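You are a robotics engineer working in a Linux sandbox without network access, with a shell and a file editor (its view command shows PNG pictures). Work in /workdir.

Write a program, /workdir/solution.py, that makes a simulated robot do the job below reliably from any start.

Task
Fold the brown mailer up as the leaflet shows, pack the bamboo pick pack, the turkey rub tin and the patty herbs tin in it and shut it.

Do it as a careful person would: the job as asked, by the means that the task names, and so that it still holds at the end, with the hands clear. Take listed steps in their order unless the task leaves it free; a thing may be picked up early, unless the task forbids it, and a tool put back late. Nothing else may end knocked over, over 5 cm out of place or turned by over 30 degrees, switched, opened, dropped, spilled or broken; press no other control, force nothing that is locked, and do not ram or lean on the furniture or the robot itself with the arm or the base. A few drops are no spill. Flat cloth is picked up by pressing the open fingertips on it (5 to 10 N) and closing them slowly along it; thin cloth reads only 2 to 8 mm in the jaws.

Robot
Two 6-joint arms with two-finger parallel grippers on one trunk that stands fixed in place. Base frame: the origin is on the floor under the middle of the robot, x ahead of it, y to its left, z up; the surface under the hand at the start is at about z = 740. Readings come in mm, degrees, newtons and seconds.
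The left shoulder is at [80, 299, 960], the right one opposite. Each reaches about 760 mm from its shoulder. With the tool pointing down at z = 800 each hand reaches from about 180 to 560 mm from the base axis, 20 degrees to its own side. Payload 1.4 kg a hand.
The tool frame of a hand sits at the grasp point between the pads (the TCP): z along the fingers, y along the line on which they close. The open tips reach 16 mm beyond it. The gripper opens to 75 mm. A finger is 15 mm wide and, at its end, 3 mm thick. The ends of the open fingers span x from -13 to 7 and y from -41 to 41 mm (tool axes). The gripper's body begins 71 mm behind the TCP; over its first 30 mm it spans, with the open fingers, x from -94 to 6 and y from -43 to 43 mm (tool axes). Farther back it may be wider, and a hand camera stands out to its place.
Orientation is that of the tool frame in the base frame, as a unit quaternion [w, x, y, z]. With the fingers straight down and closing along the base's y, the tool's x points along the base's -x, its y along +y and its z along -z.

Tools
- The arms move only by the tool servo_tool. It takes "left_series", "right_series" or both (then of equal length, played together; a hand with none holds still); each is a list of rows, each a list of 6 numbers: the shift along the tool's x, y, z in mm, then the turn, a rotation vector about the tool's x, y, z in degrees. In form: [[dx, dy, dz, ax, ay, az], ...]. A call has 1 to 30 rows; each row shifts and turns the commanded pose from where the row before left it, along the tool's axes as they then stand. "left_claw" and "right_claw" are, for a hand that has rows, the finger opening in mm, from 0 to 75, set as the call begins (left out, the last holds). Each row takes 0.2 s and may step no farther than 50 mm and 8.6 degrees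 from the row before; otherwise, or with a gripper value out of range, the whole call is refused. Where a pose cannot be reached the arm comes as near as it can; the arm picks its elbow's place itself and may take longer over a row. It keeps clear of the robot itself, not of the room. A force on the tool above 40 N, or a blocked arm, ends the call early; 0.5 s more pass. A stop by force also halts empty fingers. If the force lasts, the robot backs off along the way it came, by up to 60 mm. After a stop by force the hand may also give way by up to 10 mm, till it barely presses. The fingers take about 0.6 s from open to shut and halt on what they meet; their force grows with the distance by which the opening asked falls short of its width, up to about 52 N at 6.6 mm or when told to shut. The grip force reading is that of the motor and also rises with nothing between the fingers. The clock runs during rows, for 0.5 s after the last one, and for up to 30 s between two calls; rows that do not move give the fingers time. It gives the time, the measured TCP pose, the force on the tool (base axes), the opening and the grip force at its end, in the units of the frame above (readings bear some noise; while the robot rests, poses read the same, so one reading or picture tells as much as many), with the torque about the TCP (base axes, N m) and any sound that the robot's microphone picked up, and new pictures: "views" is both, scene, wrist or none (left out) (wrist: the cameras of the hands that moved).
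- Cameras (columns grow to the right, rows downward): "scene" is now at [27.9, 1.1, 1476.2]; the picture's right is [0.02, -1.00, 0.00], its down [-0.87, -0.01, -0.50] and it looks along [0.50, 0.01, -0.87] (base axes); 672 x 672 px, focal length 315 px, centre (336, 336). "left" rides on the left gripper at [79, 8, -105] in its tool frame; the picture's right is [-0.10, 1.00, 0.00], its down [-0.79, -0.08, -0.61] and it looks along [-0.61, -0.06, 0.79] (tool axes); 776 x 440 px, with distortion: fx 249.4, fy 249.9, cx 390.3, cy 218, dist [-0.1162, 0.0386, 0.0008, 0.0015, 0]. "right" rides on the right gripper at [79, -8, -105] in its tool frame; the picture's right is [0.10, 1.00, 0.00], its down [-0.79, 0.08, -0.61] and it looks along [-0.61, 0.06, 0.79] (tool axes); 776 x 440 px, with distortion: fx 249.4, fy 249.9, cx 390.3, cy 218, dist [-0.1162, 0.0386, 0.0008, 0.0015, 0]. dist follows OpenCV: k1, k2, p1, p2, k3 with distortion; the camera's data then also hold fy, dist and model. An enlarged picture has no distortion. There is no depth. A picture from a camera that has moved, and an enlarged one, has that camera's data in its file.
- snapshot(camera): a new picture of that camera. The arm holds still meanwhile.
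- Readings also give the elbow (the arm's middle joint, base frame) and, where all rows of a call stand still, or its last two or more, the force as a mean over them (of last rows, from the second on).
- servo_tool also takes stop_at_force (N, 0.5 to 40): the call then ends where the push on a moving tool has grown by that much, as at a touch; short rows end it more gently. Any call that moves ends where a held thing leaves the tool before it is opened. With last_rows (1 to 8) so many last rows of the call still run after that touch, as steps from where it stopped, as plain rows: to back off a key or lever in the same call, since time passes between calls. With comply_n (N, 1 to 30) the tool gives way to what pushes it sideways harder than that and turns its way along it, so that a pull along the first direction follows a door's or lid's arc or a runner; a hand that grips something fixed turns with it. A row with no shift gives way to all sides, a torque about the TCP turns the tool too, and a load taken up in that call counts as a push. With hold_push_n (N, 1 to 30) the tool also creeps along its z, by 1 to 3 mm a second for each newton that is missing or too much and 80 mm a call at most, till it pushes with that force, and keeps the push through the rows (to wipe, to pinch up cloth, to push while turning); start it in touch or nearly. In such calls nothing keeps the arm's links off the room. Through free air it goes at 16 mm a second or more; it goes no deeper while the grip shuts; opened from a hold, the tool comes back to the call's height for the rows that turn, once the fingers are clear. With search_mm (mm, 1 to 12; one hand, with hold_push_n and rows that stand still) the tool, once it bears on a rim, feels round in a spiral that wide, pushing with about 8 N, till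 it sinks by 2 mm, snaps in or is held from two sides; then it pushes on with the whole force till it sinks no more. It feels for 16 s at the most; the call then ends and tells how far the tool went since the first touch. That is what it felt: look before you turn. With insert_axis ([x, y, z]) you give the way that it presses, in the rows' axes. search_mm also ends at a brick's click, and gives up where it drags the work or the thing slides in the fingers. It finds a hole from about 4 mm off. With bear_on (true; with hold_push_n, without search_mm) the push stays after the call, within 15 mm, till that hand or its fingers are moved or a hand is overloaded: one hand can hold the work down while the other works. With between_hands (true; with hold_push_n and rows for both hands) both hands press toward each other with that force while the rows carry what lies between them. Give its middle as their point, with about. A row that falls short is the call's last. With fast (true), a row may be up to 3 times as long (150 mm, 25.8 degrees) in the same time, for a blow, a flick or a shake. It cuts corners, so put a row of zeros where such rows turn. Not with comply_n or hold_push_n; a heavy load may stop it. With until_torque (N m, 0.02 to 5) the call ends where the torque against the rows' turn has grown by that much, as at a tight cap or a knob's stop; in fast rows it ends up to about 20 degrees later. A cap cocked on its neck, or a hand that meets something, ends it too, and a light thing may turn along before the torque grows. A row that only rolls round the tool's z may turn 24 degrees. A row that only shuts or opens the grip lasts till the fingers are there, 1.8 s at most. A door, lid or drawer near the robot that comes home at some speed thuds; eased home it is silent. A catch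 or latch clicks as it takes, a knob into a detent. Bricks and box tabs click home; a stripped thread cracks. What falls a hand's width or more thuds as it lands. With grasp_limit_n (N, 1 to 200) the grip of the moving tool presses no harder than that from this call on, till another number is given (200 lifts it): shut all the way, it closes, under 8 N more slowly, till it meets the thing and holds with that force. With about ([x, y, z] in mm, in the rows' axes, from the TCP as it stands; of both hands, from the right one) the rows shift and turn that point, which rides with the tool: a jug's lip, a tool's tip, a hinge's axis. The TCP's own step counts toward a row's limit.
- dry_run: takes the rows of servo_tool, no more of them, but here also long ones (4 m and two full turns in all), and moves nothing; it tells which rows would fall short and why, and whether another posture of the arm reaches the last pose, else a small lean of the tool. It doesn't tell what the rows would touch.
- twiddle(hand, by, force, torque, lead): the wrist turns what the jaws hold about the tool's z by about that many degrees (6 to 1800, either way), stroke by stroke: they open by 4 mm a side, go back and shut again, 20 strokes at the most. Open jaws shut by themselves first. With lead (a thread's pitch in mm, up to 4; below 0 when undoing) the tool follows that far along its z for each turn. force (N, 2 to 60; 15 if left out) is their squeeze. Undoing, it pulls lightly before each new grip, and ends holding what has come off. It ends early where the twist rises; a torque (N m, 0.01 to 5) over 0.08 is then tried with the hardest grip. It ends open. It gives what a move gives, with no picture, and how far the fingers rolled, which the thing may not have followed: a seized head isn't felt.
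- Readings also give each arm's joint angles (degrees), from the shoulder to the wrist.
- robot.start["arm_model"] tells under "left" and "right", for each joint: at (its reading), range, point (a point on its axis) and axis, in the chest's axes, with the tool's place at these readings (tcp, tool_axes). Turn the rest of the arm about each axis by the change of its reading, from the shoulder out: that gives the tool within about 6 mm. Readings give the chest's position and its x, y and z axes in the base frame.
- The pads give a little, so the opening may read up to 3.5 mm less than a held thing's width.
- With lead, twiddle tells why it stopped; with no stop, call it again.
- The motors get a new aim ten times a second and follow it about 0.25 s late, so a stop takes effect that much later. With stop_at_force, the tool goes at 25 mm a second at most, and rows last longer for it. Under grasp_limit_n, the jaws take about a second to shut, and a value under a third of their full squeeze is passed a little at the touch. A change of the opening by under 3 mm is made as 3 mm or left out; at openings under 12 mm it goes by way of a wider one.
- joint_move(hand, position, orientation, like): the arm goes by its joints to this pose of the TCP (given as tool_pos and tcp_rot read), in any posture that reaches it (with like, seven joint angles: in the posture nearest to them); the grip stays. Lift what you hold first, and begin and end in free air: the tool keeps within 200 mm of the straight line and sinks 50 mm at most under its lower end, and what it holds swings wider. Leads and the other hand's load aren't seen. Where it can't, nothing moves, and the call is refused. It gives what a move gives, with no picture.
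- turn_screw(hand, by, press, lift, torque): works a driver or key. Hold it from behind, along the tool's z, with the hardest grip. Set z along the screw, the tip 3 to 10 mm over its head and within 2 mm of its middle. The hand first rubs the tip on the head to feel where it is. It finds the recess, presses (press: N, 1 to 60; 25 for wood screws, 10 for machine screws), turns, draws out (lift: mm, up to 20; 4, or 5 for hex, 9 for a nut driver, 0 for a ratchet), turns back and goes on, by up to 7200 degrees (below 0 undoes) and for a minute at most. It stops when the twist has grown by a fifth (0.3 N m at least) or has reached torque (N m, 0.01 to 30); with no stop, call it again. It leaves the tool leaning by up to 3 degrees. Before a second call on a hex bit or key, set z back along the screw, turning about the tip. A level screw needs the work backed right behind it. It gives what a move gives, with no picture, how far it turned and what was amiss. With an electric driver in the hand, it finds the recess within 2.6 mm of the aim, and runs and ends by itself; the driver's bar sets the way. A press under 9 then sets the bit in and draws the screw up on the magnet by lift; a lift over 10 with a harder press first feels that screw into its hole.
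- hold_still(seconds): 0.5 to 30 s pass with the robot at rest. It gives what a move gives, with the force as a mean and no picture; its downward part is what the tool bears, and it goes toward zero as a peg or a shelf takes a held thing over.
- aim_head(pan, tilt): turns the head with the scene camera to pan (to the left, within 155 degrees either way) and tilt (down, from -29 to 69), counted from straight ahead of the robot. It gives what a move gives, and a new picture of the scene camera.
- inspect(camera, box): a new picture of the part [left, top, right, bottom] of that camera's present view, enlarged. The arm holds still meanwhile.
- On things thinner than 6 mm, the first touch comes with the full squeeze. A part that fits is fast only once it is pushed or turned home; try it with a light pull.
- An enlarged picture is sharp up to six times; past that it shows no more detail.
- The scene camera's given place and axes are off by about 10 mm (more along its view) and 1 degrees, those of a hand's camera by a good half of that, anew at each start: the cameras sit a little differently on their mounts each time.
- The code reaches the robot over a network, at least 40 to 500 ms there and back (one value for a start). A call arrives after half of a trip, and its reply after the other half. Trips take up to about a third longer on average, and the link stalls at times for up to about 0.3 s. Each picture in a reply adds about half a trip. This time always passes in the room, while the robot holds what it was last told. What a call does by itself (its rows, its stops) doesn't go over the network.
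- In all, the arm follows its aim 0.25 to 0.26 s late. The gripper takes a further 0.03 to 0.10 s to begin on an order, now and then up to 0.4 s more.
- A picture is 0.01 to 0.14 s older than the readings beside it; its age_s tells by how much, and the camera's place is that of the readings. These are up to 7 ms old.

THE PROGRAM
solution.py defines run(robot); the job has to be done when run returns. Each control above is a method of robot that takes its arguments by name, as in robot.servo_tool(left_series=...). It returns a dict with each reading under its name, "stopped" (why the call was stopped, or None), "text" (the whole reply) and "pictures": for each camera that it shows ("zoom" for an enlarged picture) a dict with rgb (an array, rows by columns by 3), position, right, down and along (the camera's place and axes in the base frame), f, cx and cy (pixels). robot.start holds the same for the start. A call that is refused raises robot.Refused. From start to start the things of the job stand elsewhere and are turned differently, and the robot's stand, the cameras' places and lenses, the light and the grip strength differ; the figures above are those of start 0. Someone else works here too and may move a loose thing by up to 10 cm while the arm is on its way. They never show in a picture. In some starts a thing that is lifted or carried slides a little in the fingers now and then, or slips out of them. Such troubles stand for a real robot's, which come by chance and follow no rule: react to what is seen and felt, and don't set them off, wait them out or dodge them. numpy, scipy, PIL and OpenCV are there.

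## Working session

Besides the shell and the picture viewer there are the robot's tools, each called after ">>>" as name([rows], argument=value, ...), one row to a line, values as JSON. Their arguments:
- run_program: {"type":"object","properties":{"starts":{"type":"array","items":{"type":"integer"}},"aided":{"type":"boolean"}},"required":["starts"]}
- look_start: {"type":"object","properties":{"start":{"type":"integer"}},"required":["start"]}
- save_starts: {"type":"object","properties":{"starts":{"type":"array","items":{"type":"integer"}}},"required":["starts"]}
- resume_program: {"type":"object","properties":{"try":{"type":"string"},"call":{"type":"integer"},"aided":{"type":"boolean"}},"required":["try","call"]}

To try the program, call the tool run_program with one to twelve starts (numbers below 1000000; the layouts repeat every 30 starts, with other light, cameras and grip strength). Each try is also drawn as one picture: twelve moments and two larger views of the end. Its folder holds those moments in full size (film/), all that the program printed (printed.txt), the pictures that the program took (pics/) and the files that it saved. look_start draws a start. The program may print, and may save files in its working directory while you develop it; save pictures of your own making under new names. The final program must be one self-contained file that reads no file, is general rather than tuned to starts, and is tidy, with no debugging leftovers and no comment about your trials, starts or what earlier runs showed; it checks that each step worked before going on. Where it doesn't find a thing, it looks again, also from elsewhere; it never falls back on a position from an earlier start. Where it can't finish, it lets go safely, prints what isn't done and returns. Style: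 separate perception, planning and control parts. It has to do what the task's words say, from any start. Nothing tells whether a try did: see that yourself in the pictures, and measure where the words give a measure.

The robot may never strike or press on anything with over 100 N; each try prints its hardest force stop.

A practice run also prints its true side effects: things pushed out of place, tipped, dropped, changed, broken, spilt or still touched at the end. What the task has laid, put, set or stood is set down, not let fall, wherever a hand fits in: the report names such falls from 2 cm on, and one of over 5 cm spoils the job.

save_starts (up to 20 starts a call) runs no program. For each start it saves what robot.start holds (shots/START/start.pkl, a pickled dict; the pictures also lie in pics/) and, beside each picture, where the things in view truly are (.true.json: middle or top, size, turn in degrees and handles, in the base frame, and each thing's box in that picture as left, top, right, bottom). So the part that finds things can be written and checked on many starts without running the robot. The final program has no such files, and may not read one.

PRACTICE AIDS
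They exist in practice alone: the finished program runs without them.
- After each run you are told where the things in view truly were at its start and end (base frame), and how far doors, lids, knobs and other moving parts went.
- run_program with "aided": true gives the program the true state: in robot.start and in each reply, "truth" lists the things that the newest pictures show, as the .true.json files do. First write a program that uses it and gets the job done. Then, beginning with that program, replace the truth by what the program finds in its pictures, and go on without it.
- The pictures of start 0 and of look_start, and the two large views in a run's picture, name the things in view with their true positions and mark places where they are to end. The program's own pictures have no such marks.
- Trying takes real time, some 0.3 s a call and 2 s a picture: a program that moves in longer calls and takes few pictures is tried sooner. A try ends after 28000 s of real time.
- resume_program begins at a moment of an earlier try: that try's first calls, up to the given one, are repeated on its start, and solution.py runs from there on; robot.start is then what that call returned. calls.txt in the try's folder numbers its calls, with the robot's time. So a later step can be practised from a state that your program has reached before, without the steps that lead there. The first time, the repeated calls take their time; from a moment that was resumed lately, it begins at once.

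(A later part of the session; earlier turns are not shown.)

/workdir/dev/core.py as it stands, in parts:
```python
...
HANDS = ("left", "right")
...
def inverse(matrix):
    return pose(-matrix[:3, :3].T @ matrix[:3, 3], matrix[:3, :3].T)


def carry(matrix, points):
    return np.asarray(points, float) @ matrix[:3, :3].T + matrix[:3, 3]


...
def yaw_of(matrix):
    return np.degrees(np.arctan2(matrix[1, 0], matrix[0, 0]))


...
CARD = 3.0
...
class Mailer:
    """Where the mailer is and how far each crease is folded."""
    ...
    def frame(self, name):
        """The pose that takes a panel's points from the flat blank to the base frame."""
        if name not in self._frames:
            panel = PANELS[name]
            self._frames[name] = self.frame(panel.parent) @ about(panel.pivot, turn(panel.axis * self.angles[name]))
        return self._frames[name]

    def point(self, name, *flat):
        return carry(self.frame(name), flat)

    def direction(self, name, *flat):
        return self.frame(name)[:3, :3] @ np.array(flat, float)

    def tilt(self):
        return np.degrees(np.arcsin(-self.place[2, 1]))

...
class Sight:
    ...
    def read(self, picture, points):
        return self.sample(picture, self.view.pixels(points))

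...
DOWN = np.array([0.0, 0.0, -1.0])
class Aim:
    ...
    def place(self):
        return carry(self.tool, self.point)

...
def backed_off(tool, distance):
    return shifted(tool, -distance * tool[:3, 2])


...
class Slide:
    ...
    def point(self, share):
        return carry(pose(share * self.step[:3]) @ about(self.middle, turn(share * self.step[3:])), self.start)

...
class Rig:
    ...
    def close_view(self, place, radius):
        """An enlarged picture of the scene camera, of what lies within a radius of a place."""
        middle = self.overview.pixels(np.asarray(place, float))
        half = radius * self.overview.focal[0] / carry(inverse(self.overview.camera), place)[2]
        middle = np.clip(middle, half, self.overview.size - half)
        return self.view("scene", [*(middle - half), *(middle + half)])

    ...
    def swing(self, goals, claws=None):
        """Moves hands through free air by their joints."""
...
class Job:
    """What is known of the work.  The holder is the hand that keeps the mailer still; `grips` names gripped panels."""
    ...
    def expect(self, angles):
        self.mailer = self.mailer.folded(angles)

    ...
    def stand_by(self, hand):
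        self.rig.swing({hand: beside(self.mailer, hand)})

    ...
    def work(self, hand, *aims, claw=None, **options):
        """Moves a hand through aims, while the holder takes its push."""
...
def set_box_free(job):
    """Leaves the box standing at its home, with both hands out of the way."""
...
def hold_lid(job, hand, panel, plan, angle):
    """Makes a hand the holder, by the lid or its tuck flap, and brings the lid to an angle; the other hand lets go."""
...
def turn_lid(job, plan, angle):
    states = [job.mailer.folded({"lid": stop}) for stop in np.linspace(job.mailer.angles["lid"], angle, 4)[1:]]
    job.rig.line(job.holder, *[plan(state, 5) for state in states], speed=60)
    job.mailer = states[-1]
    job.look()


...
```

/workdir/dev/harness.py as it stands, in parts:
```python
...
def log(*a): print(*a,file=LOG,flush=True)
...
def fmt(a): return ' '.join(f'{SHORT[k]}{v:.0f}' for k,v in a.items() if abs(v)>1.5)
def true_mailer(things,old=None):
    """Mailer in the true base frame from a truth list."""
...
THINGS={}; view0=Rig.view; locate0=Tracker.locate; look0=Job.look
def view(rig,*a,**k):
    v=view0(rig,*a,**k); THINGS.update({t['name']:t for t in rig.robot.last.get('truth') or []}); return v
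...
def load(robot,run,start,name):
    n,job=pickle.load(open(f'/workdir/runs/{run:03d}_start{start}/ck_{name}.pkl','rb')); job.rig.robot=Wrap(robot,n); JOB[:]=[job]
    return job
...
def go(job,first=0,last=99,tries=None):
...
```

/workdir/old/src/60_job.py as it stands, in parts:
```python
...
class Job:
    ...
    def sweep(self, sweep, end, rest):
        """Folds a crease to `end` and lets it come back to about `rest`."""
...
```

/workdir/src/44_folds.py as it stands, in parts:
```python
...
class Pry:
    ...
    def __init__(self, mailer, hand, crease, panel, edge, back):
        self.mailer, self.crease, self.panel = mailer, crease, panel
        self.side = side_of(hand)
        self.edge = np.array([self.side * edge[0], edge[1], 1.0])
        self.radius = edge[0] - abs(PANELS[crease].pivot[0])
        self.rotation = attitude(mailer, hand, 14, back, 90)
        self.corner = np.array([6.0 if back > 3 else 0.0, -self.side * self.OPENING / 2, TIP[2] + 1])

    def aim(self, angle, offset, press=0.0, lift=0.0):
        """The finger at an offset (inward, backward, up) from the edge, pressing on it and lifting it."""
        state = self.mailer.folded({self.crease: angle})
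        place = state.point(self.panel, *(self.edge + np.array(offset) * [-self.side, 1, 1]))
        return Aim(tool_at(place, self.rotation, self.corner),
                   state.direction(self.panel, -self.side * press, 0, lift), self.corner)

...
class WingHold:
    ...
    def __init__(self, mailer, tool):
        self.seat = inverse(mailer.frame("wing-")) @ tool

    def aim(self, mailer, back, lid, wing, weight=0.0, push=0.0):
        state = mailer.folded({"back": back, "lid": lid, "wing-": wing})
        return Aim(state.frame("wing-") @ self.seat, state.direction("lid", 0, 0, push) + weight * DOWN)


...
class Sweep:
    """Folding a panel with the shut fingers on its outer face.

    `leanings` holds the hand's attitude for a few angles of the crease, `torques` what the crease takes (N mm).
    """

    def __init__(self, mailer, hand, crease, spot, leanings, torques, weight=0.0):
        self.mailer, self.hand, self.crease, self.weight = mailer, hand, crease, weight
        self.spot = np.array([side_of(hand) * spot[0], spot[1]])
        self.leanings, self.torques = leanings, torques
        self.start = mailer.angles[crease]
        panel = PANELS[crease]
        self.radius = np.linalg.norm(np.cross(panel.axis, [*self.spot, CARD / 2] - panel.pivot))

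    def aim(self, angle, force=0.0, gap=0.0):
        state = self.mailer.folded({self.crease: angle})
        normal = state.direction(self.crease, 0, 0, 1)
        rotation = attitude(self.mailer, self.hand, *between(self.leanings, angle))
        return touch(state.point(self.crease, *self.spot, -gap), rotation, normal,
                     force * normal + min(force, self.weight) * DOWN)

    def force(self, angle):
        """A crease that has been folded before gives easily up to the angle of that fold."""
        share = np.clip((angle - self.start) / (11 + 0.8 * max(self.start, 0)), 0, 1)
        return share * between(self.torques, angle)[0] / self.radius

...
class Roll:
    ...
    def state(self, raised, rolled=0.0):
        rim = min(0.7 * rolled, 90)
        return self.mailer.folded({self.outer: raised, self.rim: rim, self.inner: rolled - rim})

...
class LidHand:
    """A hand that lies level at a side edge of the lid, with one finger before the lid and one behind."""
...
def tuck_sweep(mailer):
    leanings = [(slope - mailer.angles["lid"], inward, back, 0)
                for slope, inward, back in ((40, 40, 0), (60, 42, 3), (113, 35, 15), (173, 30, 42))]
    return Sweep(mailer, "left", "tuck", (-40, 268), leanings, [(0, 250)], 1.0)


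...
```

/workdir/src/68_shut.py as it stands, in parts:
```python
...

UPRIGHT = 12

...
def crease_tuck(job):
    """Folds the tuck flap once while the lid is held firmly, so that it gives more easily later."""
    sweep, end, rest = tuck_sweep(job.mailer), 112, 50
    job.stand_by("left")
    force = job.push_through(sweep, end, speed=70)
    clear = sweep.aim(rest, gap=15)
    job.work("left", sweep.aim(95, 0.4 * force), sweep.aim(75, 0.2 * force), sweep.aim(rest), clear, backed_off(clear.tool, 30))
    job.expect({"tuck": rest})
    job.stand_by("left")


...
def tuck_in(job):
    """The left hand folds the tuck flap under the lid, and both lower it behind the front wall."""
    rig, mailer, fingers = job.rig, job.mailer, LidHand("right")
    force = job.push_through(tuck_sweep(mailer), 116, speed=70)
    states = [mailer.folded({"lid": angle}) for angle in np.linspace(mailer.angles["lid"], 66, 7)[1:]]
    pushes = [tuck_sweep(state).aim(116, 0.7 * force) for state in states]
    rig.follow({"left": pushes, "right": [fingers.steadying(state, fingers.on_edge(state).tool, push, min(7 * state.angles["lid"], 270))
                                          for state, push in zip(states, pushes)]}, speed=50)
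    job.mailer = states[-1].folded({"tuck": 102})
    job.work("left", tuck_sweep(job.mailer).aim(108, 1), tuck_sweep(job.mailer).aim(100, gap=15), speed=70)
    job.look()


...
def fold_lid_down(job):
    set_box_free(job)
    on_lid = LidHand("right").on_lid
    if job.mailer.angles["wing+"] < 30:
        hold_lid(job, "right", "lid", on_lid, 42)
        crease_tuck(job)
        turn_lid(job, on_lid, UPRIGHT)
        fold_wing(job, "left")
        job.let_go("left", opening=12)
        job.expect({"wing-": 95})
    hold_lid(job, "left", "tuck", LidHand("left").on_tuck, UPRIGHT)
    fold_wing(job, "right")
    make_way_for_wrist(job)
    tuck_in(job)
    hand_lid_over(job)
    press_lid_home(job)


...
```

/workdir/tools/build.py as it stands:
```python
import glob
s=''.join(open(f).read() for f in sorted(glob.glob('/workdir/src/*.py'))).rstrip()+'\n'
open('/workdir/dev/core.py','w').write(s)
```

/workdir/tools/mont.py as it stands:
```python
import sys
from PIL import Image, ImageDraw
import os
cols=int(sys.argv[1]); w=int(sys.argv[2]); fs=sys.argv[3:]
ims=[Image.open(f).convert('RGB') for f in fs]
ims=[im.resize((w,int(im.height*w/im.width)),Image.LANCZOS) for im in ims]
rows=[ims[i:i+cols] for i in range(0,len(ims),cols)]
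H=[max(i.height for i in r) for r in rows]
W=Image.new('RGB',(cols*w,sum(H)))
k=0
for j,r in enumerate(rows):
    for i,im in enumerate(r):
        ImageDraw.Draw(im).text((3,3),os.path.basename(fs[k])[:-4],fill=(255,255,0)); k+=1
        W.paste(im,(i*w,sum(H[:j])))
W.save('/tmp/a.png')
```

```bash
cd /workdir && sed -n 75,245p src/36_track.py; grep -n "lag(" src/6*.py
```

```text
class Sight:
    """What a picture says of the card: how much each pixel is like it, and where it has sharp lines.  NaN where hidden."""

    def __init__(self, view, card_brownness, obstacles):
        self.view, self.eye = view, view.camera[:3, 3]
        hidden = np.zeros(view.rgb.shape[:2], np.uint8)
        for part in obstacles:
            pixels = view.pixels(part)
            pixels = np.clip(pixels[np.isfinite(pixels[:, 0])], -9999, 9999).astype(np.int32)
            if len(pixels) > 2:
                cv2.fillConvexPoly(hidden, cv2.convexHull(pixels), 1)
        hues = hue(view.rgb)
        coloured = np.abs(hues[..., 0] + 0.62 * hues[..., 1] - 0.02) > 0.3
        hidden |= cv2.dilate(cv2.morphologyEx(coloured.astype(np.uint8), cv2.MORPH_OPEN, np.ones((3, 3))), np.ones((7, 7)))
        unknown = np.where(hidden, np.nan, 0).astype(np.float32)
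        self.brown = np.minimum(brownness(view.rgb) - card_brownness, 0.1) + unknown
        self.card = np.clip((self.brown + 0.24) / 0.16, 0, 1)
        light = np.log(view.rgb[..., 0] + view.rgb[..., 1] + 30)
        slopes = [cv2.Sobel(light, cv2.CV_32F, dx, 1 - dx) ** 2 for dx in (0, 1)]
        ridges = np.sqrt(cv2.GaussianBlur(sum(slopes), (0, 0), 1.2))
        self.ridges = ridges / np.median(ridges[brownness(view.rgb) > card_brownness - 0.3]) + unknown
        self.lines = np.clip((cv2.dilate(np.nan_to_num(self.ridges), np.ones((5, 5))) - 2.2) / 2, 0, 1) + unknown

    def read(self, picture, points):
        return self.sample(picture, self.view.pixels(points))

    @staticmethod
    def sample(picture, pixels):
        flat = np.nan_to_num(pixels, nan=-9, posinf=-9, neginf=-9).astype(np.float32).reshape(-1, pixels.shape[-2], 2)
        return cv2.remap(picture, flat, None, cv2.INTER_LINEAR, borderValue=np.nan).reshape(pixels.shape[:-1])

    def support(self, edges, slack, move=lambda points: points):
        """How much the picture speaks for these edges, each within some slack.  `move` may give many places for them."""
        depth = np.minimum(slack / (edges.breadth + 1e-3), 14)[:, None]
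        inside = self.read(self.card, move(edges.middles - depth * edges.outward))
        outside = self.read(self.card, move(edges.rims + slack * edges.across))
        lines = self.read(self.lines, move(edges.middles))
        weight = edges.length * np.minimum(edges.breadth / 0.25, 1)
        score = np.nan_to_num(inside - 1) + np.nan_to_num(inside * (1 - 1.7 * outside)) * edges.skyline
        return (weight * score + edges.length * np.nan_to_num(inside * 0.6 * (lines - 0.4)) * edges.inner).sum(-1)

    def offsets(self, edges, span):
        """How far across each edge point the nearest fitting edge of the picture lies, and how sure it is (NaN if hidden)."""
        points = np.where(edges.skyline[:, None], edges.rims, edges.middles)
        pixels = self.view.pixels(points)
        steps = self.view.pixels(points + edges.across) - pixels
        pixel = (steps / np.linalg.norm(steps, axis=1)[:, None])[:, None]
        offsets = np.linspace(-span, span, int(2 * span) + 9)
        line = pixels[:, None] + offsets[:, None] * steps[:, None]
        gate = self.sample(self.card, line - 3 * pixel) * (1 - self.sample(self.card, line + 3 * pixel))
        drop = self.sample(self.brown, line - pixel) - self.sample(self.brown, line + pixel)
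        ridges = self.sample(self.ridges, line)
        strength = np.where(edges.skyline[:, None], drop / 0.15, ridges / 4)
        fitting = np.where(edges.skyline[:, None], gate, (ridges > 2.8) * self.sample(self.card, line))
        peaks = (strength > np.roll(strength, 1, 1)) & (strength >= np.roll(strength, -1, 1))
        weight = np.nan_to_num(peaks * fitting * np.exp(-0.5 * (offsets / span) ** 2) / np.maximum(strength, 1) ** 0.7)
        found, score = peak_offsets(np.nan_to_num(strength), weight, offsets)
        trust = np.clip(2 * score - 0.5, 0, 1) * edges.length * (edges.skyline + 0.4 * edges.inner)
        return found, trust + 0 * gate[:, len(offsets) // 2]


class Tracker:
    """Fits the mailer to pictures, beginning with what is expected.

    A crease is the less sure, the more it is expected to have moved since it was last seen; `doubts` holds the least
    spread for each.  `holds` lists the gripped panels, each with points between the fingers (base frame) and where on
    the flat blank these are.
    """

    PIVOT = PANELS["back"].pivot

    def __init__(self, expected, seen, doubts, sights, holds):
        self.expected, self.sights, self.holds = expected, sights, holds
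        self.changes = np.array([expected.angles[crease] - seen.angles[crease] for crease in CREASES])
        rocking = [2, 10, 2] if abs(expected.tilt()) > 8 else [0.2, 0.2, 0.2]
        folding = np.maximum([doubts[crease] for crease in CREASES], (10 + 0.4 * np.abs(self.changes)) * (self.changes != 0))
        self.spreads = np.r_[25, 25, rocking, 8, folding]

    def state(self, values):
        """The mailer after a shift and a turn about its back crease, and with its creases folded further."""
        place = self.expected.place @ pose(self.PIVOT) @ twist(values[:6]) @ pose(-self.PIVOT)
        return Mailer(place, dict(zip(CREASES, values[6:] + list(self.expected.angles.values()))))

    def locate(self, reach):
        """The best fit within a reach of the expected place, and the share of the outline in view that agrees with it."""
        values = self._refine(np.zeros(len(self.spreads)), [], (4, 4))[0]
        values = self._search_place(values, reach)
        if np.abs(self.changes).max() > 20:
            values = max([values] + [np.r_[values[:6], -share * self.changes] for share in np.linspace(0, 1, 21)], key=self._merit)
        for index in 6 + np.flatnonzero(self.spreads[6:] > 5):
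            values = self._search_angle(values, index)
        values, agreement = self._refine(values, self.sights, (14, 10, 7, 5, 3, 3))
        return self.state(values), agreement

    def _search_place(self, values, reach):
        mailer, step = self.state(values), max(reach / 10, 5)
        edges = [SeenEdges(mailer, sight.eye) for sight in self.sights]
        shifts = np.stack(np.meshgrid(*[np.arange(-reach, reach + 1, step)] * 2, [0]), -1).reshape(-1, 3)
        pivot, best = carry(mailer.place, self.PIVOT), (-np.inf, None)
        for yaw in np.arange(-reach, reach + 1, 2 * step) / 4:
            def move(points):
                return carry(about(pivot, rot_z(yaw)), points) + (shifts @ self.expected.place[:3, :3].T * [1, 1, 0])[:, None]
            scores = sum(sight.support(seen, step, move) for sight, seen in zip(self.sights, edges))
            scores -= 0.2 * np.linalg.norm(shifts, axis=1) + 0.5 * abs(yaw)
            if scores.max() > best[0]:
                best = scores.max(), np.r_[shifts[scores.argmax()], 0, 0, yaw, np.zeros(len(CREASES))]
        return values + best[1]

    def _search_angle(self, values, index):
        crease = CREASES[index - 6]
        panel, spread = PANELS[crease], self.spreads[index]
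        lever = np.linalg.norm(np.cross(panel.axis, EDGES.points[MOVED_BY[EDGES.panels, index - 6]] - panel.pivot), axis=1).max()
        step = min(np.degrees(7 / lever), 4)
        changes = np.arange(-(2.5 * spread // step), 2.5 * spread // step + 1) * step
        changes = changes[np.abs(self.expected.angles[crease] + changes - 75) < 105]
        return max([values] + [np.r_[values[:index], change, values[index + 1:]] for change in changes], key=self._merit)

    def _merit(self, values):
        mailer = self.state(values)
        return (sum(sight.support(SeenEdges(mailer, sight.eye), 4) for sight in self.sights)
                - 2 * np.abs(values / self.spreads)[6:].sum() - np.log1p(self._slips(mailer)[0] ** 2).sum())

    def _slopes(self, mailer, panels, points, directions):
        """How far points of panels move along directions, for each unit of each value."""
        axes = np.vstack([mailer.place[:3, :3].T] + [mailer.direction(crease, *PANELS[crease].axis) for crease in CREASES])
        pivots = np.array([carry(mailer.place, self.PIVOT)] * 3 + [mailer.point(crease, *PANELS[crease].pivot) for crease in CREASES])
        turning = np.radians(np.cross(points, directions) @ axes.T - directions @ np.cross(axes, pivots).T)
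        turning[:, 3:] *= MOVED_BY[panels]
        return np.c_[directions @ self.expected.place[:3, :3], turning]

    def _slips(self, mailer):
        """How far the gripped panels are from the fingers, in units of what is likely; and the slopes of that."""
        misses, slopes = [np.zeros(0)], [np.zeros((0, len(self.spreads)))]
        for name, points, on_blank in self.holds:
            frame = mailer.frame(name)
            for direction in (frame[:3, :3] / [5, 5, 1.5]).T:
                misses.append((points - carry(frame, on_blank)) @ direction)
                slopes.append(self._slopes(mailer, list(PANELS).index(name), carry(frame, on_blank), np.tile(direction, (len(points), 1))))
        return np.concatenate(misses), np.vstack(slopes)

    def _refine(self, values, sights, spans):
        """Robust least squares on the edges.  Each camera may sit a little off its known place."""
        count, agreed, in_view = len(values), 0, 0
        play = np.concatenate([self.spreads] + [[0.3] * 3 + [0.02] * 3 if sight.view.name == "scene" else [1.5] * 3 + [0.5] * 3
                                                for sight in sights])
        values = np.r_[values, np.zeros(len(play) - count)]
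        for span in spans:
            mailer, agreed, in_view = self.state(values[:count]), 0, 0
            misses, slopes = self._slips(mailer)
            rows = [(misses, np.pad(slopes, ((0, 0), (0, len(play) - count))), np.ones(len(misses)))]
            for index, sight in enumerate(sights):
                edges, own = SeenEdges(mailer, sight.eye), slice(count + 6 * index, count + 6 * index + 6)
                slopes = np.zeros((len(edges.rims), len(play)))
                slopes[:, :count] = self._slopes(mailer, EDGES.panels, edges.rims, edges.across)
                slopes[:, own] = np.c_[edges.across, np.radians(np.cross(edges.rims - sight.eye, edges.across))]
                drift = (slopes[:, own] @ values[own])[:, None] * edges.across
                edges.rims, edges.middles = edges.rims + drift, edges.middles + drift
                found, trust = sight.offsets(edges, span)
                used, scale = trust > 0, max(span / 3.5, 1.2)
                rows.append((found[used] / scale, slopes[used] / scale, 0.4 * trust[used]))
                clear = edges.skyline & np.isfinite(trust) & (edges.breadth > 0.2)
                agreed, in_view = agreed + (clear & used & (np.abs(found) < 2)).sum(), in_view + clear.sum()
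            misses, slopes, trust = (np.concatenate(column) for column in zip(*rows))
            step = np.zeros(len(play))
            for _ in range(4):
                weighted = slopes.T * trust / (1 + (misses - slopes @ step) ** 2)
                step = np.linalg.solve(weighted @ slopes + np.diag(play ** -2.0), weighted @ misses - values / play ** 2)
            values = values + step
        return values[:count], agreed / (in_view + 20)
src/64_fold.py:181:        lag = sweep.lag(end, rig.tool(hand))
```

```bash
cd /workdir && ls runs/070_start43/pics/*.png | xargs -n1 basename | tr '\n' ' '; echo; p=runs/070_start43/pics; f=($(ls $p/*.png)); python3 tools/mont.py 3 520 ${f[@]:6:6}
```

```text
477_zoom.png 479_left.png 480_right.png 481_zoom.png 486_left.png 487_right.png 488_zoom.png 493_left.png 494_right.png 495_zoom.png 504_left.png 505_right.png 506_zoom.png 513_left.png 514_right.png 515_zoom.png 521_left.png 522_right.png 524_zoom.png 532_left.png 533_right.png 534_zoom.png 541_left.png 542_right.png 543_zoom.png 
```

View /tmp/a.png

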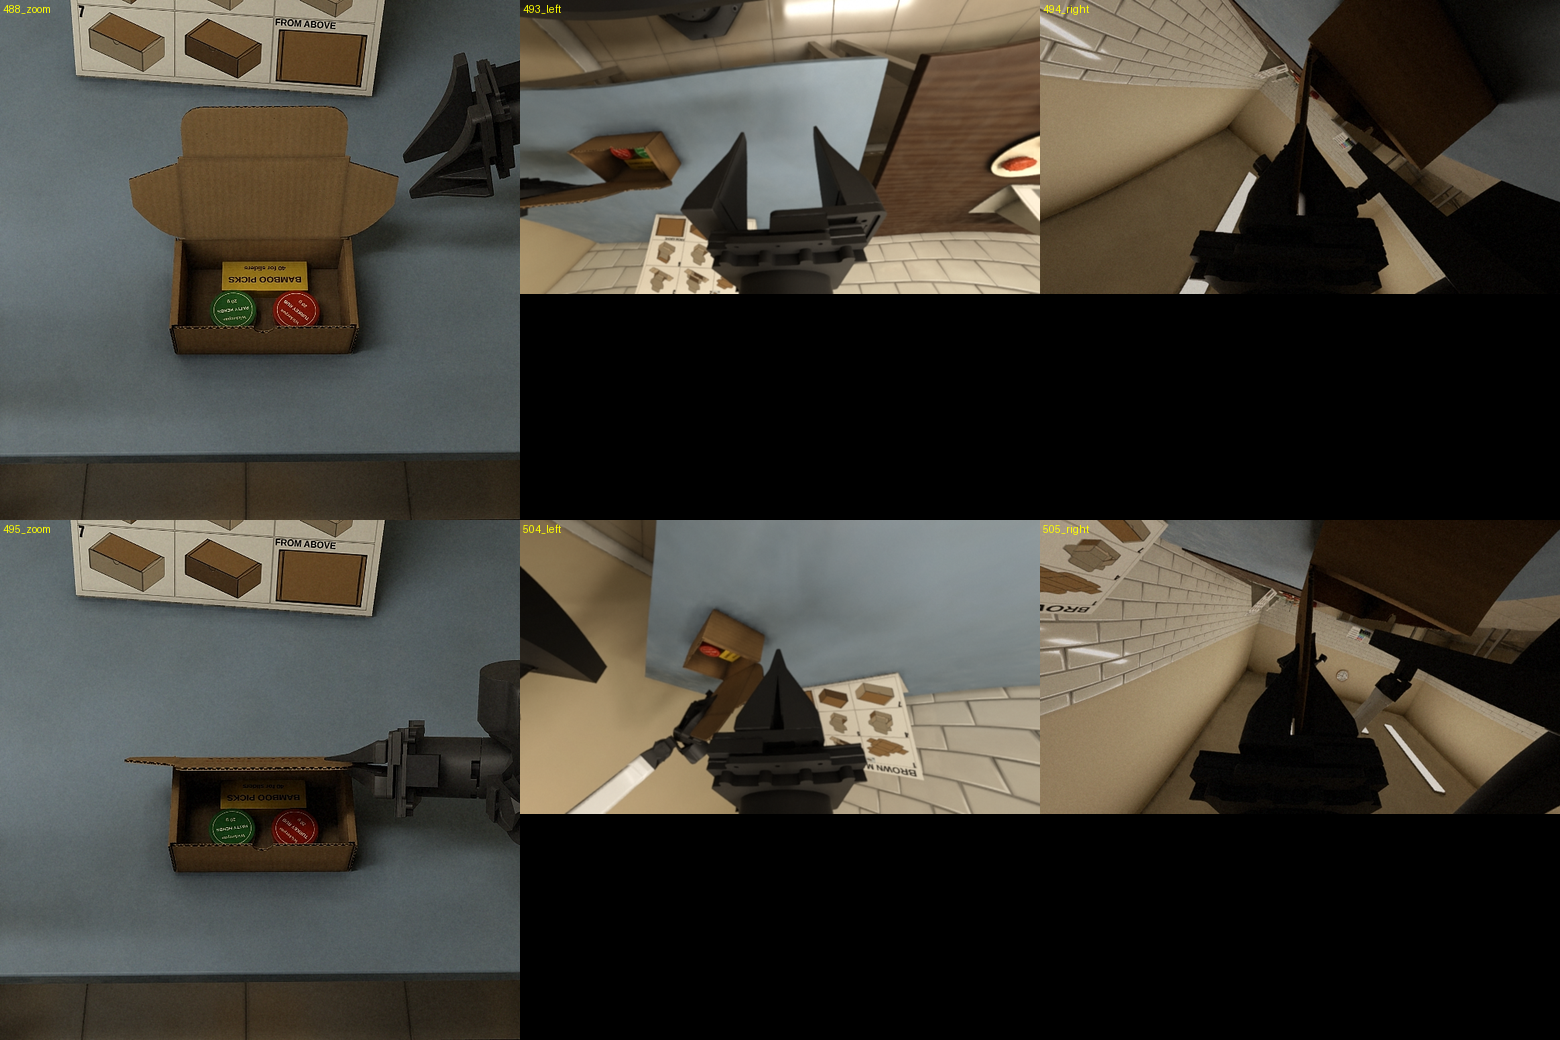

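```bash
cd /workdir && cat >> dev/harness.py <<'E'
def peek(job,panel=None,hand=None):
    """Logs the true state, and where a hand's leading point is on a panel."""
    THINGS.clear(); job.rig.close_view(job.mailer.point('floor',0,40,40),300)
    for h in HANDS: job.rig.view(h)
    ml,ang=true_mailer(list(THINGS.values()),Mailer(inverse(job.gauge)@job.mailer.place,job.mailer.angles)); ml=Mailer(job.gauge@ml.place,ml.angles); o=''
    if panel: o=carry(inverse(ml.frame(panel)),job.rig.point(hand,job.rig.goal[hand].point))
    log('  TRUE',ml.place[:2,3],f'{yaw_of(ml.place):.1f} tilt {ml.tilt():.0f}',fmt({k:v for k,v in ang.items() if k in('lid','tuck','wing+','wing-')}),o); return ml
E
python3 - <<'E'
p='/workdir/src/44_folds.py'; s=open(p).read()
s=s.replace('"tuck", (-40, 268), leanings, [(0, 250)], 1.0)','"tuck", (-40, 272), leanings, [(0, 260)])')
open(p,'w').write(s)
E
python3 tools/build.py
cat > solution.py <<'E'
import sys; sys.path.insert(0,'/workdir/dev')
from harness import *
@quiet
def run(robot):
    job=load(robot,67,43,12); rig=job.rig; job.step_name='x'
    set_box_free(job); on_lid=LidHand("right").on_lid
    hold_lid(job,"right","lid",on_lid,46); peek(job)
    job.stand_by("left"); sweep=tuck_sweep(job.mailer); ready=sweep.aim(0,gap=16)
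    rig.swing({'left':backed_off(ready.tool,50)},claws={'left':0})
    job.work('left',ready,sweep.aim(0,gap=2),speed=90); peek(job,'tuck','left')
    for a in (12,24,36,48,60,75,90,100,112):
        job.work('left',sweep.aim(a,sweep.force(a)),speed=70); log(a); peek(job,'tuck','left')
    f=sweep.force(112)
    for a,k in ((112,.7),(108,.5),(100,.3),(80,.1),(60,0),(45,0)):
        job.work('left',sweep.aim(a,k*f),speed=70); log(a,k); peek(job,'tuck','left')
    clear=sweep.aim(45,gap=15); job.work('left',clear,backed_off(clear.tool,30)); job.expect({'tuck':50}); job.stand_by('left')
    turn_lid(job,on_lid,12); peek(job)
E
```

```text
(no output)
```

>>> resume_program(try="067_start43", call=429, aided=true)

```text
start 43: the program ran to its end; ended at 704 s after 95 calls; force stops 0; side effects: kit lid is still touched; kit right dust is still touched; picture: runs/071_start43/film.png
truly, at the start (base frame, mm): brown mailer middle [385.0, 28.0, 741.0], turned -110.0 degrees; bamboo pick pack middle [477.0, -376.0, 749.0], turned -66.0 degrees; brown mailer inside top [389.0, 27.0, 743.0], turned -110.0 degrees; turkey rub tin middle [453.0, 363.0, 750.0], turned 59.0 degrees; patty herbs tin middle [554.0, 234.0, 750.0], turned 90.0 degrees; brown mailer left front ear middle [344.0, 170.0, 741.0], turned to -0.0 degrees (shut 90.0, open 0.0); brown mailer left wall top middle [440.0, 183.0, 741.0], turned to 0.0 degrees (shut 90.0, open 0.0); brown mailer left outer wall middle [429.0, 151.0, 741.0], turned to -0.0 degrees (shut 90.0, open 0.0); brown mailer left inner wall middle [452.0, 216.0, 741.0], turned to 0.0 degrees (shut 90.0, open 0.0); brown mailer right wall top middle [330.0, -127.0, 741.0], turned to 0.0 degrees (shut 90.0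, open 0.0); brown mailer right inner wall middle [319.0, -160.0, 741.0], turned to 0.0 degrees (shut 90.0, open 0.0); brown mailer right outer wall middle [342.0, -94.0, 741.0], turned to -0.0 degrees (shut 90.0, open 0.0); brown mailer right front ear middle [263.0, -56.0, 741.0], turned to -0.0 degrees (shut 90.0, open 0.0); brown mailer front wall middle [302.0, 57.0, 741.0], turned to 0.0 degrees (shut 90.0, open 0.0); brown mailer right back ear middle [427.0, -114.0, 741.0], turned to 0.0 degrees (shut 90.0, open 0.0); brown mailer left back ear middle [507.0, 112.0, 741.0], turned to 0.0 degrees (shut 90.0, open 0.0)
truly, at the end (base frame, mm): brown mailer middle [436.0, -6.0, 743.0], turned -90.0 degrees; bamboo pick pack middle [470.0, -9.0, 752.0], turned 90.0 degrees; brown mailer inside top [440.0, -6.0, 744.0], turned -90.0 degrees; turkey rub tin middle [423.0, -44.0, 754.0], turned 48.0 degrees; patty herbs tin middle [424.0, 28.0, 754.0], turned 99.0 degrees; brown mailer right lid wing middle [480.0, -116.0, 858.0], turned to -1.1 degrees (shut 90.0, open 0.0); brown mailer right wall top middle [437.0, -101.0, 806.0], turned to 85.9 degrees (shut 90.0, open 0.0); brown mailer lid middle [480.0, -6.0, 858.0], turned to 15.9 degrees (shut 90.0, open 0.0); brown mailer right inner wall middle [436.0, -97.0, 775.0], turned to 93.4 degrees (shut 90.0, open 0.0); brown mailer right outer wall middle [436.0, -105.0, 774.0], turned to 89.6 degrees (shut 90.0, open 0.0); brown mailer tuck flap middle [438.0, -6.0, 915.0], turned to 65.8 degrees (shut 90.0, open 0.0); brown mailer back wall middle [493.0, -6.0, 773.0], turned to 89.9 degrees (shut 90.0, open 0.0); brown mailer front wall middle [380.0, -6.0, 775.0], turned to 90.2 degrees (shut 90.0, open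 0.0); brown mailer left lid wing middle [481.0, 104.0, 858.0], turned to -2.6 degrees (shut 90.0, open 0.0); brown mailer left wall top middle [437.0, 89.0, 806.0], turned to 84.0 degrees (shut 90.0, open 0.0); brown mailer left inner wall middle [437.0, 85.0, 775.0], turned to 95.3 degrees (shut 90.0, open 0.0)
truly, parts that move: brown mailer left front ear turns from 90 (shut) to 0 (open) degrees: -0 at the start, -0 to 89.5 on the way, 89.5 at the end; brown mailer left wall top turns from 90 (shut) to 0 (open) degrees: 0 at the start, 0 to 84 on the way, 84 at the end; brown mailer left outer wall turns from 90 (shut) to 0 (open) degrees: -0 at the start, -0 to 89.6 on the way, 89.6 at the end; brown mailer left inner wall turns from 90 (shut) to 0 (open) degrees: 0 at the start, 0 to 99 on the way, 95.3 at the end; brown mailer right wall top turns from 90 (shut) to 0 (open) degrees: 0 at the start, 0 to 86 on the way, 85.9 at the end; brown mailer right inner wall turns from 90 (shut) to 0 (open) degrees: 0 at the start, 0 to 98.5 on the way, 93.4 at the end; brown mailer right outer wall turns from 90 (shut) to 0 (open) degrees: -0 at the start, -0 to 89.6 on the way, 89.6 at the end; brown mailer right front ear turns from 90 (shut) to 0 (open) degrees: -0 at the start, -0 to -0 on the way, -0 at the end
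```

```bash
cd /workdir && sed -n '12,$p' runs/071_start43/log.txt | cut -c1-150
```

```text
  TRUE [428.9 -12.4] -91.0 tilt -0 w+-3 L42 w--5 
450 stand_by:1851  l<0,-0,0|0,-0,-0|62.2> [436,-7,-90] w+-3 L42 B91 F90 w--5
451   l<2,-2,-1|-1,-0,0|0.0> 
452   l<2,1,-2|-1,-0,1|0.0> r<0,-4,-2|-3,3,-6|2.1> [436,-7,-90] w+-3 T2 L42 B91 F90 w--5
  TRUE [428.6 -12.6] -90.9 tilt -0 w+-3 T2 L42 w--5 [ 43.  268.7  -0. ]
456   l<1,-1,-1|-0,-3,-5|0.0> r<3,-3,-0|-2,3,-4|2.2> [436,-7,-90] w+-3 T16 L42 B91 F90 w--5
12
  TRUE [428.7 -12.6] -90.9 tilt -0 w+-3 T16 L42 w--5 [ 41.8 271.4   1.8]
460   l<1,2,2|1,-2,-6|0.0> r<2,-4,-0|-2,2,-3|2.2> [436,-7,-90] w+-3 T21 L42 B91 F90 w--5
24
  TRUE [428.7 -12.6] -90.9 tilt -0 w+-3 T21 L42 w--5 [ 41.7 270.6   1.7]
464   l<2,5,3|0,-1,-6|0.0> r<-1,-5,0|-1,1,-2|2.2> [436,-7,-90] w+-3 T31 L42 B91 F90 w--6
36
  TRUE [428.6 -12.6] -90.8 tilt -0 w+-3 T31 L42 w--6 [ 42.6 267.    1.1]
468   l<1,7,5|0,-0,-7|0.0> r<-1,-6,0|-1,-0,-2|2.2> [436,-7,-90] w+-4 T43 L43 B91 F90 w--6
48
  TRUE [428.6 -12.6] -90.8 tilt -0 w+-4 T43 L43 w--6 [ 42.  264.7  -0.3]
472   l<1,8,6|0,1,-7|0.0> r<-1,-6,0|-2,-1,-2|2.2> [436,-7,-90] w+-4 T58 L43 B91 F90 w--6
60
  TRUE [428.6 -12.6] -90.8 tilt -0 w+-4 T58 L43 w--6 [ 41.5 262.5  -0.7]
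476   l<-1,9,8|1,3,-7|0.0> r<-2,-7,-0|-2,-2,-2|2.1> [436,-7,-90] w+-4 T73 L43 B91 F90 w--6
75
  TRUE [428.6 -12.6] -90.8 tilt -0 w+-4 T74 L43 w--6 [ 40.2 259.5  -0.6]
480   l<-1,11,8|1,4,-5|0.0> r<-2,-7,-1|-2,-3,-3|2.1> [436,-7,-90] w+-4 T95 L43 F90 B91 w--6
90
  TRUE [428.3 -12.6] -90.8 tilt -0 w+-4 T95 L43 w--6 [ 39.6 258.2   0.4]
484   l<-1,12,9|1,4,-4|0.0> r<-2,-7,-1|-2,-3,-3|2.1> [436,-7,-90] w+-4 T109 L43 F90 B91 w--6
100
  TRUE [428.1 -12.6] -90.7 tilt -0 w+-4 T109 L43 w--6 [ 39.4 257.5   1.2]
488   l<-5,3,-2|-0,4,-1|0.0> r<-3,-8,-2|-2,-3,-4|2.1> [435,-7,-90] w+-4 T118 L43 F90 B91
112
  TRUE [427.9 -12.6] -90.6 tilt -0 w+-4 T118 L43 [ 35.6 272.6   1. ]
492   l<-4,3,-2|-0,2,-1|0.0> r<-2,-7,-2|-2,-1,-5|2.1> 
112 0.7
  TRUE [427.8 -12.6] -90.5 tilt -0 w+-4 T118 L43 [ 36.3 273.5   1. ]
496   l<-3,0,-5|-0,1,0|0.0> r<-2,-7,-2|-2,-0,-5|2.1> [435,-7,-90] w+-3 T113 L43 F90 B91
108 0.5
  TRUE [427.6 -12.6] -90.4 tilt -0 w+-3 T112 L43 w--6 [ 37.1 276.2   0.8]
500   l<-3,-1,-5|-0,1,0|0.0> r<-0,-6,-1|-3,1,-6|2.1> [435,-7,-90] w+-3 T105 L43 F90 B91 w--6
100 0.3
  TRUE [427.6 -12.6] -90.5 tilt -0 w+-3 T105 L43 w--6 [ 37.3 276.2   0.4]
504   l<-2,-3,-5|-0,0,1|0.0> r<-1,-5,-2|-2,2,-6|2.1> [435,-7,-90] w+-3 T88 L42 F90 B91 w--6
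80 0.1
  TRUE [427.7 -12.6] -90.5 tilt -0 w+-3 T88 L42 w--6 [ 38.2 277.1  -1.6]
508   l<1,-1,-2|-0,-0,1|0.0> r<1,-5,-2|-3,3,-7|2.1> [435,-7,-90] w+-3 T68 L42 B91 F90 w--6
60 0
  TRUE [427.7 -12.6] -90.5 tilt -0 w+-3 T68 L42 w--6 [ 41.1 272.4  -2.4]
512   l<1,0,-0|-0,-0,0|0.0> r<0,-5,-2|-3,3,-7|2.1> [435,-7,-90] w+-3 T66 L42 B91 F90 w--6
45 0
  TRUE [427.7 -12.6] -90.5 tilt -0 w+-3 T66 L42 w--6 [ 41.9 268.4 -12.7]
516   l<-0,1,-0|-0,-0,0|0.0> r<1,-5,-2|-3,3,-7|2.1> 
517 stand_by:1851  l<-1,0,0|0,-0,-0|0.0> [435,-7,-90] w+-3 L42 T66 B91 F90 w--6
518 turn_lid:2452  r<3,0,0|-2,1,-6|2.1> [436,-6,-90] L16 T66 B90 F90 w--3
521 LOOK turn_lid:2454 [430.2 -11.9] -90.5  F92 B90 L15 T63 | off 1 a0.84 ERR r+-6 i++5 r--4 t=701 real=200
  TRUE [427.9 -11.6] -90.8 tilt 1 L16 T66 w--3 
```

```bash
cd /workdir && python3 - <<'E'
p='/workdir/src/44_folds.py'; s=open(p).read()
s=s.replace('''    `leanings` holds the hand's attitude for a few angles of the crease, `torques` what the crease takes (N mm).
''','''    `leanings` holds the hand's attitude for a few angles of the crease, `torques` what the crease takes (N mm).
    The fingers also bear down with `weight`, and drag away from the crease with a share of their force.
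''')
s=s.replace('def __init__(self, mailer, hand, crease, spot, leanings, torques, weight=0.0):','def __init__(self, mailer, hand, crease, spot, leanings, torques, weight=0.0, drag=0.0):')
s=s.replace('''        self.radius = np.linalg.norm(np.cross(panel.axis, [*self.spot, CARD / 2] - panel.pivot))
''','''        self.radius = np.linalg.norm(np.cross(panel.axis, [*self.spot, CARD / 2] - panel.pivot))
        self.drag = drag * np.cross([0, 0, 1], panel.axis)
''')
s=s.replace('''                     force * normal + min(force, self.weight) * DOWN)''','''                     force * (normal + state.direction(self.crease, *self.drag)) + min(force, self.weight) * DOWN)''')
s=s.replace('"tuck", (-40, 272), leanings, [(0, 260)])','"tuck", (-40, 271), leanings, [(0, 250)], drag=0.15)')
open(p,'w').write(s)
p='/workdir/src/68_shut.py'; s=open(p).read()
s=s.replace('on_lid, 42)','on_lid, 46)').replace('UPRIGHT = 12','UPRIGHT = 7')
s=s.replace('tuck_sweep(job.mailer), 112, 50','tuck_sweep(job.mailer), 96, 50')
s=s.replace('sweep.aim(95, 0.4 * force), sweep.aim(75, 0.2 * force), sweep.aim(rest), clear','sweep.aim(end - 10, 0.2 * force), sweep.aim(rest + 15), sweep.aim(rest), clear')
s=s.replace('aim(116, 0.7 * force)','aim(114, 0.55 * force)')
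open(p,'w').write(s)
E
python3 tools/build.py;  CHECK=1 CL=4 python3 tools/mock.py 13 1 12 2>&1 | grep -E "fold_lid_down|shut|calls|Error|hold_lid|crease_tuck|fold_wing|tuck_in|make_way|turn_lid|hand_lid|press_lid" | sed 's/r:wing+=-0f.//; s/r:lid=0f- r:wing+=0f-//; s/.*fold_lid_down:[0-9]*>//' | cut -c1-220 | grep "JOINT\|GAP\|calls"
cat > solution.py <<'E'
import sys; sys.path.insert(0,'/workdir/dev')
from harness import *
@quiet
def run(robot):
    job=load(robot,67,43,12)
    look1=Job.look
    def look(job,*a,**k): look1(job,*a,**k); peek(job)
    Job.look=look
    pt=Job.push_through
    def push(job,*a,**k): f=pt(job,*a,**k); peek(job,'tuck','left'); return f
    Job.push_through=push
    go(job,12,tries=1)
E
```

```text
13 563 s 284 calls i[ 455. -416.] i[510. 432.] B[380.   0.]-90 cal14
```

>>> resume_program(try="067_start43", call=429, aided=true)

```text
start 43: the program ran to its end; ended at 789 s after 136 calls; force stops 0; side effects: none; picture: runs/072_start43/film.png
truly, at the start (base frame, mm): brown mailer middle [385.0, 28.0, 741.0], turned -110.0 degrees; bamboo pick pack middle [477.0, -376.0, 749.0], turned -66.0 degrees; brown mailer inside top [389.0, 27.0, 743.0], turned -110.0 degrees; turkey rub tin middle [453.0, 363.0, 750.0], turned 59.0 degrees; patty herbs tin middle [554.0, 234.0, 750.0], turned 90.0 degrees; brown mailer left front ear middle [344.0, 170.0, 741.0], turned to -0.0 degrees (shut 90.0, open 0.0); brown mailer left wall top middle [440.0, 183.0, 741.0], turned to 0.0 degrees (shut 90.0, open 0.0); brown mailer left outer wall middle [429.0, 151.0, 741.0], turned to -0.0 degrees (shut 90.0, open 0.0); brown mailer left inner wall middle [452.0, 216.0, 741.0], turned to 0.0 degrees (shut 90.0,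 open 0.0); brown mailer right wall top middle [330.0, -127.0, 741.0], turned to 0.0 degrees (shut 90.0, open 0.0); brown mailer right inner wall middle [319.0, -160.0, 741.0], turned to 0.0 degrees (shut 90.0, open 0.0); brown mailer right outer wall middle [342.0, -94.0, 741.0], turned to -0.0 degrees (shut 90.0, open 0.0); brown mailer right front ear middle [263.0, -56.0, 741.0], turned to -0.0 degrees (shut 90.0, open 0.0); brown mailer front wall middle [302.0, 57.0, 741.0], turned to 0.0 degrees (shut 90.0, open 0.0); brown mailer right back ear middle [427.0, -114.0, 741.0], turned to 0.0 degrees (shut 90.0, open 0.0); brown mailer left back ear middle [507.0, 112.0, 741.0], turned to 0.0 degrees (shut 90.0, open 0.0)
truly, at the end (base frame, mm): brown mailer middle [489.0, 16.0, 741.0], turned -88.0 degrees; bamboo pick pack middle [523.0, 14.0, 752.0], turned 93.0 degrees; brown mailer inside top [493.0, 16.0, 743.0], turned -88.0 degrees; turkey rub tin middle [476.0, -26.0, 753.0], turned 51.0 degrees; patty herbs tin middle [471.0, 50.0, 753.0], turned 103.0 degrees; brown mailer left lid wing middle [484.0, 102.0, 820.0], turned to 91.6 degrees (shut 90.0, open 0.0); brown mailer left wall top middle [486.0, 111.0, 805.0], turned to 84.1 degrees (shut 90.0, open 0.0); brown mailer left outer wall middle [486.0, 115.0, 773.0], turned to 89.6 degrees (shut 90.0, open 0.0); brown mailer left inner wall middle [486.0, 107.0, 774.0], turned to 95.2 degrees (shut 90.0, open 0.0); brown mailer right lid wing middle [490.0, -71.0, 820.0], turned to 90.4 degrees (shut 90.0, open 0.0); brown mailer right wall top middle [493.0, -79.0, 805.0], turned to 85.9 degrees (shut 90.0, open 0.0); brown mailer right outer wall middle [493.0, -82.0, 773.0], turned to 89.6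 degrees (shut 90.0, open 0.0); brown mailer right inner wall middle [493.0, -75.0, 774.0], turned to 93.4 degrees (shut 90.0, open 0.0); brown mailer tuck flap middle [430.0, 14.0, 868.0], turned to 46.5 degrees (shut 90.0, open 0.0)
truly, parts that move: brown mailer left front ear turns from 90 (shut) to 0 (open) degrees: -0 at the start, -0 to 89.5 on the way, 89.5 at the end; brown mailer left wall top turns from 90 (shut) to 0 (open) degrees: 0 at the start, 0 to 84.1 on the way, 84.1 at the end; brown mailer left outer wall turns from 90 (shut) to 0 (open) degrees: -0 at the start, -0 to 89.6 on the way, 89.6 at the end; brown mailer left inner wall turns from 90 (shut) to 0 (open) degrees: 0 at the start, 0 to 99 on the way, 95.2 at the end; brown mailer right wall top turns from 90 (shut) to 0 (open) degrees: 0 at the start, 0 to 85.9 on the way, 85.9 at the end; brown mailer right inner wall turns from 90 (shut) to 0 (open) degrees: 0 at the start, 0 to 98.5 on the way, 93.4 at the end; brown mailer right outer wall turns from 90 (shut) to 0 (open) degrees: -0 at the start, -0 to 89.6 on the way, 89.6 at the end; brown mailer right front ear turns from 90 (shut) to 0 (open) degrees: -0 at the start, -0 to -0 on the way, -0 at the end
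```

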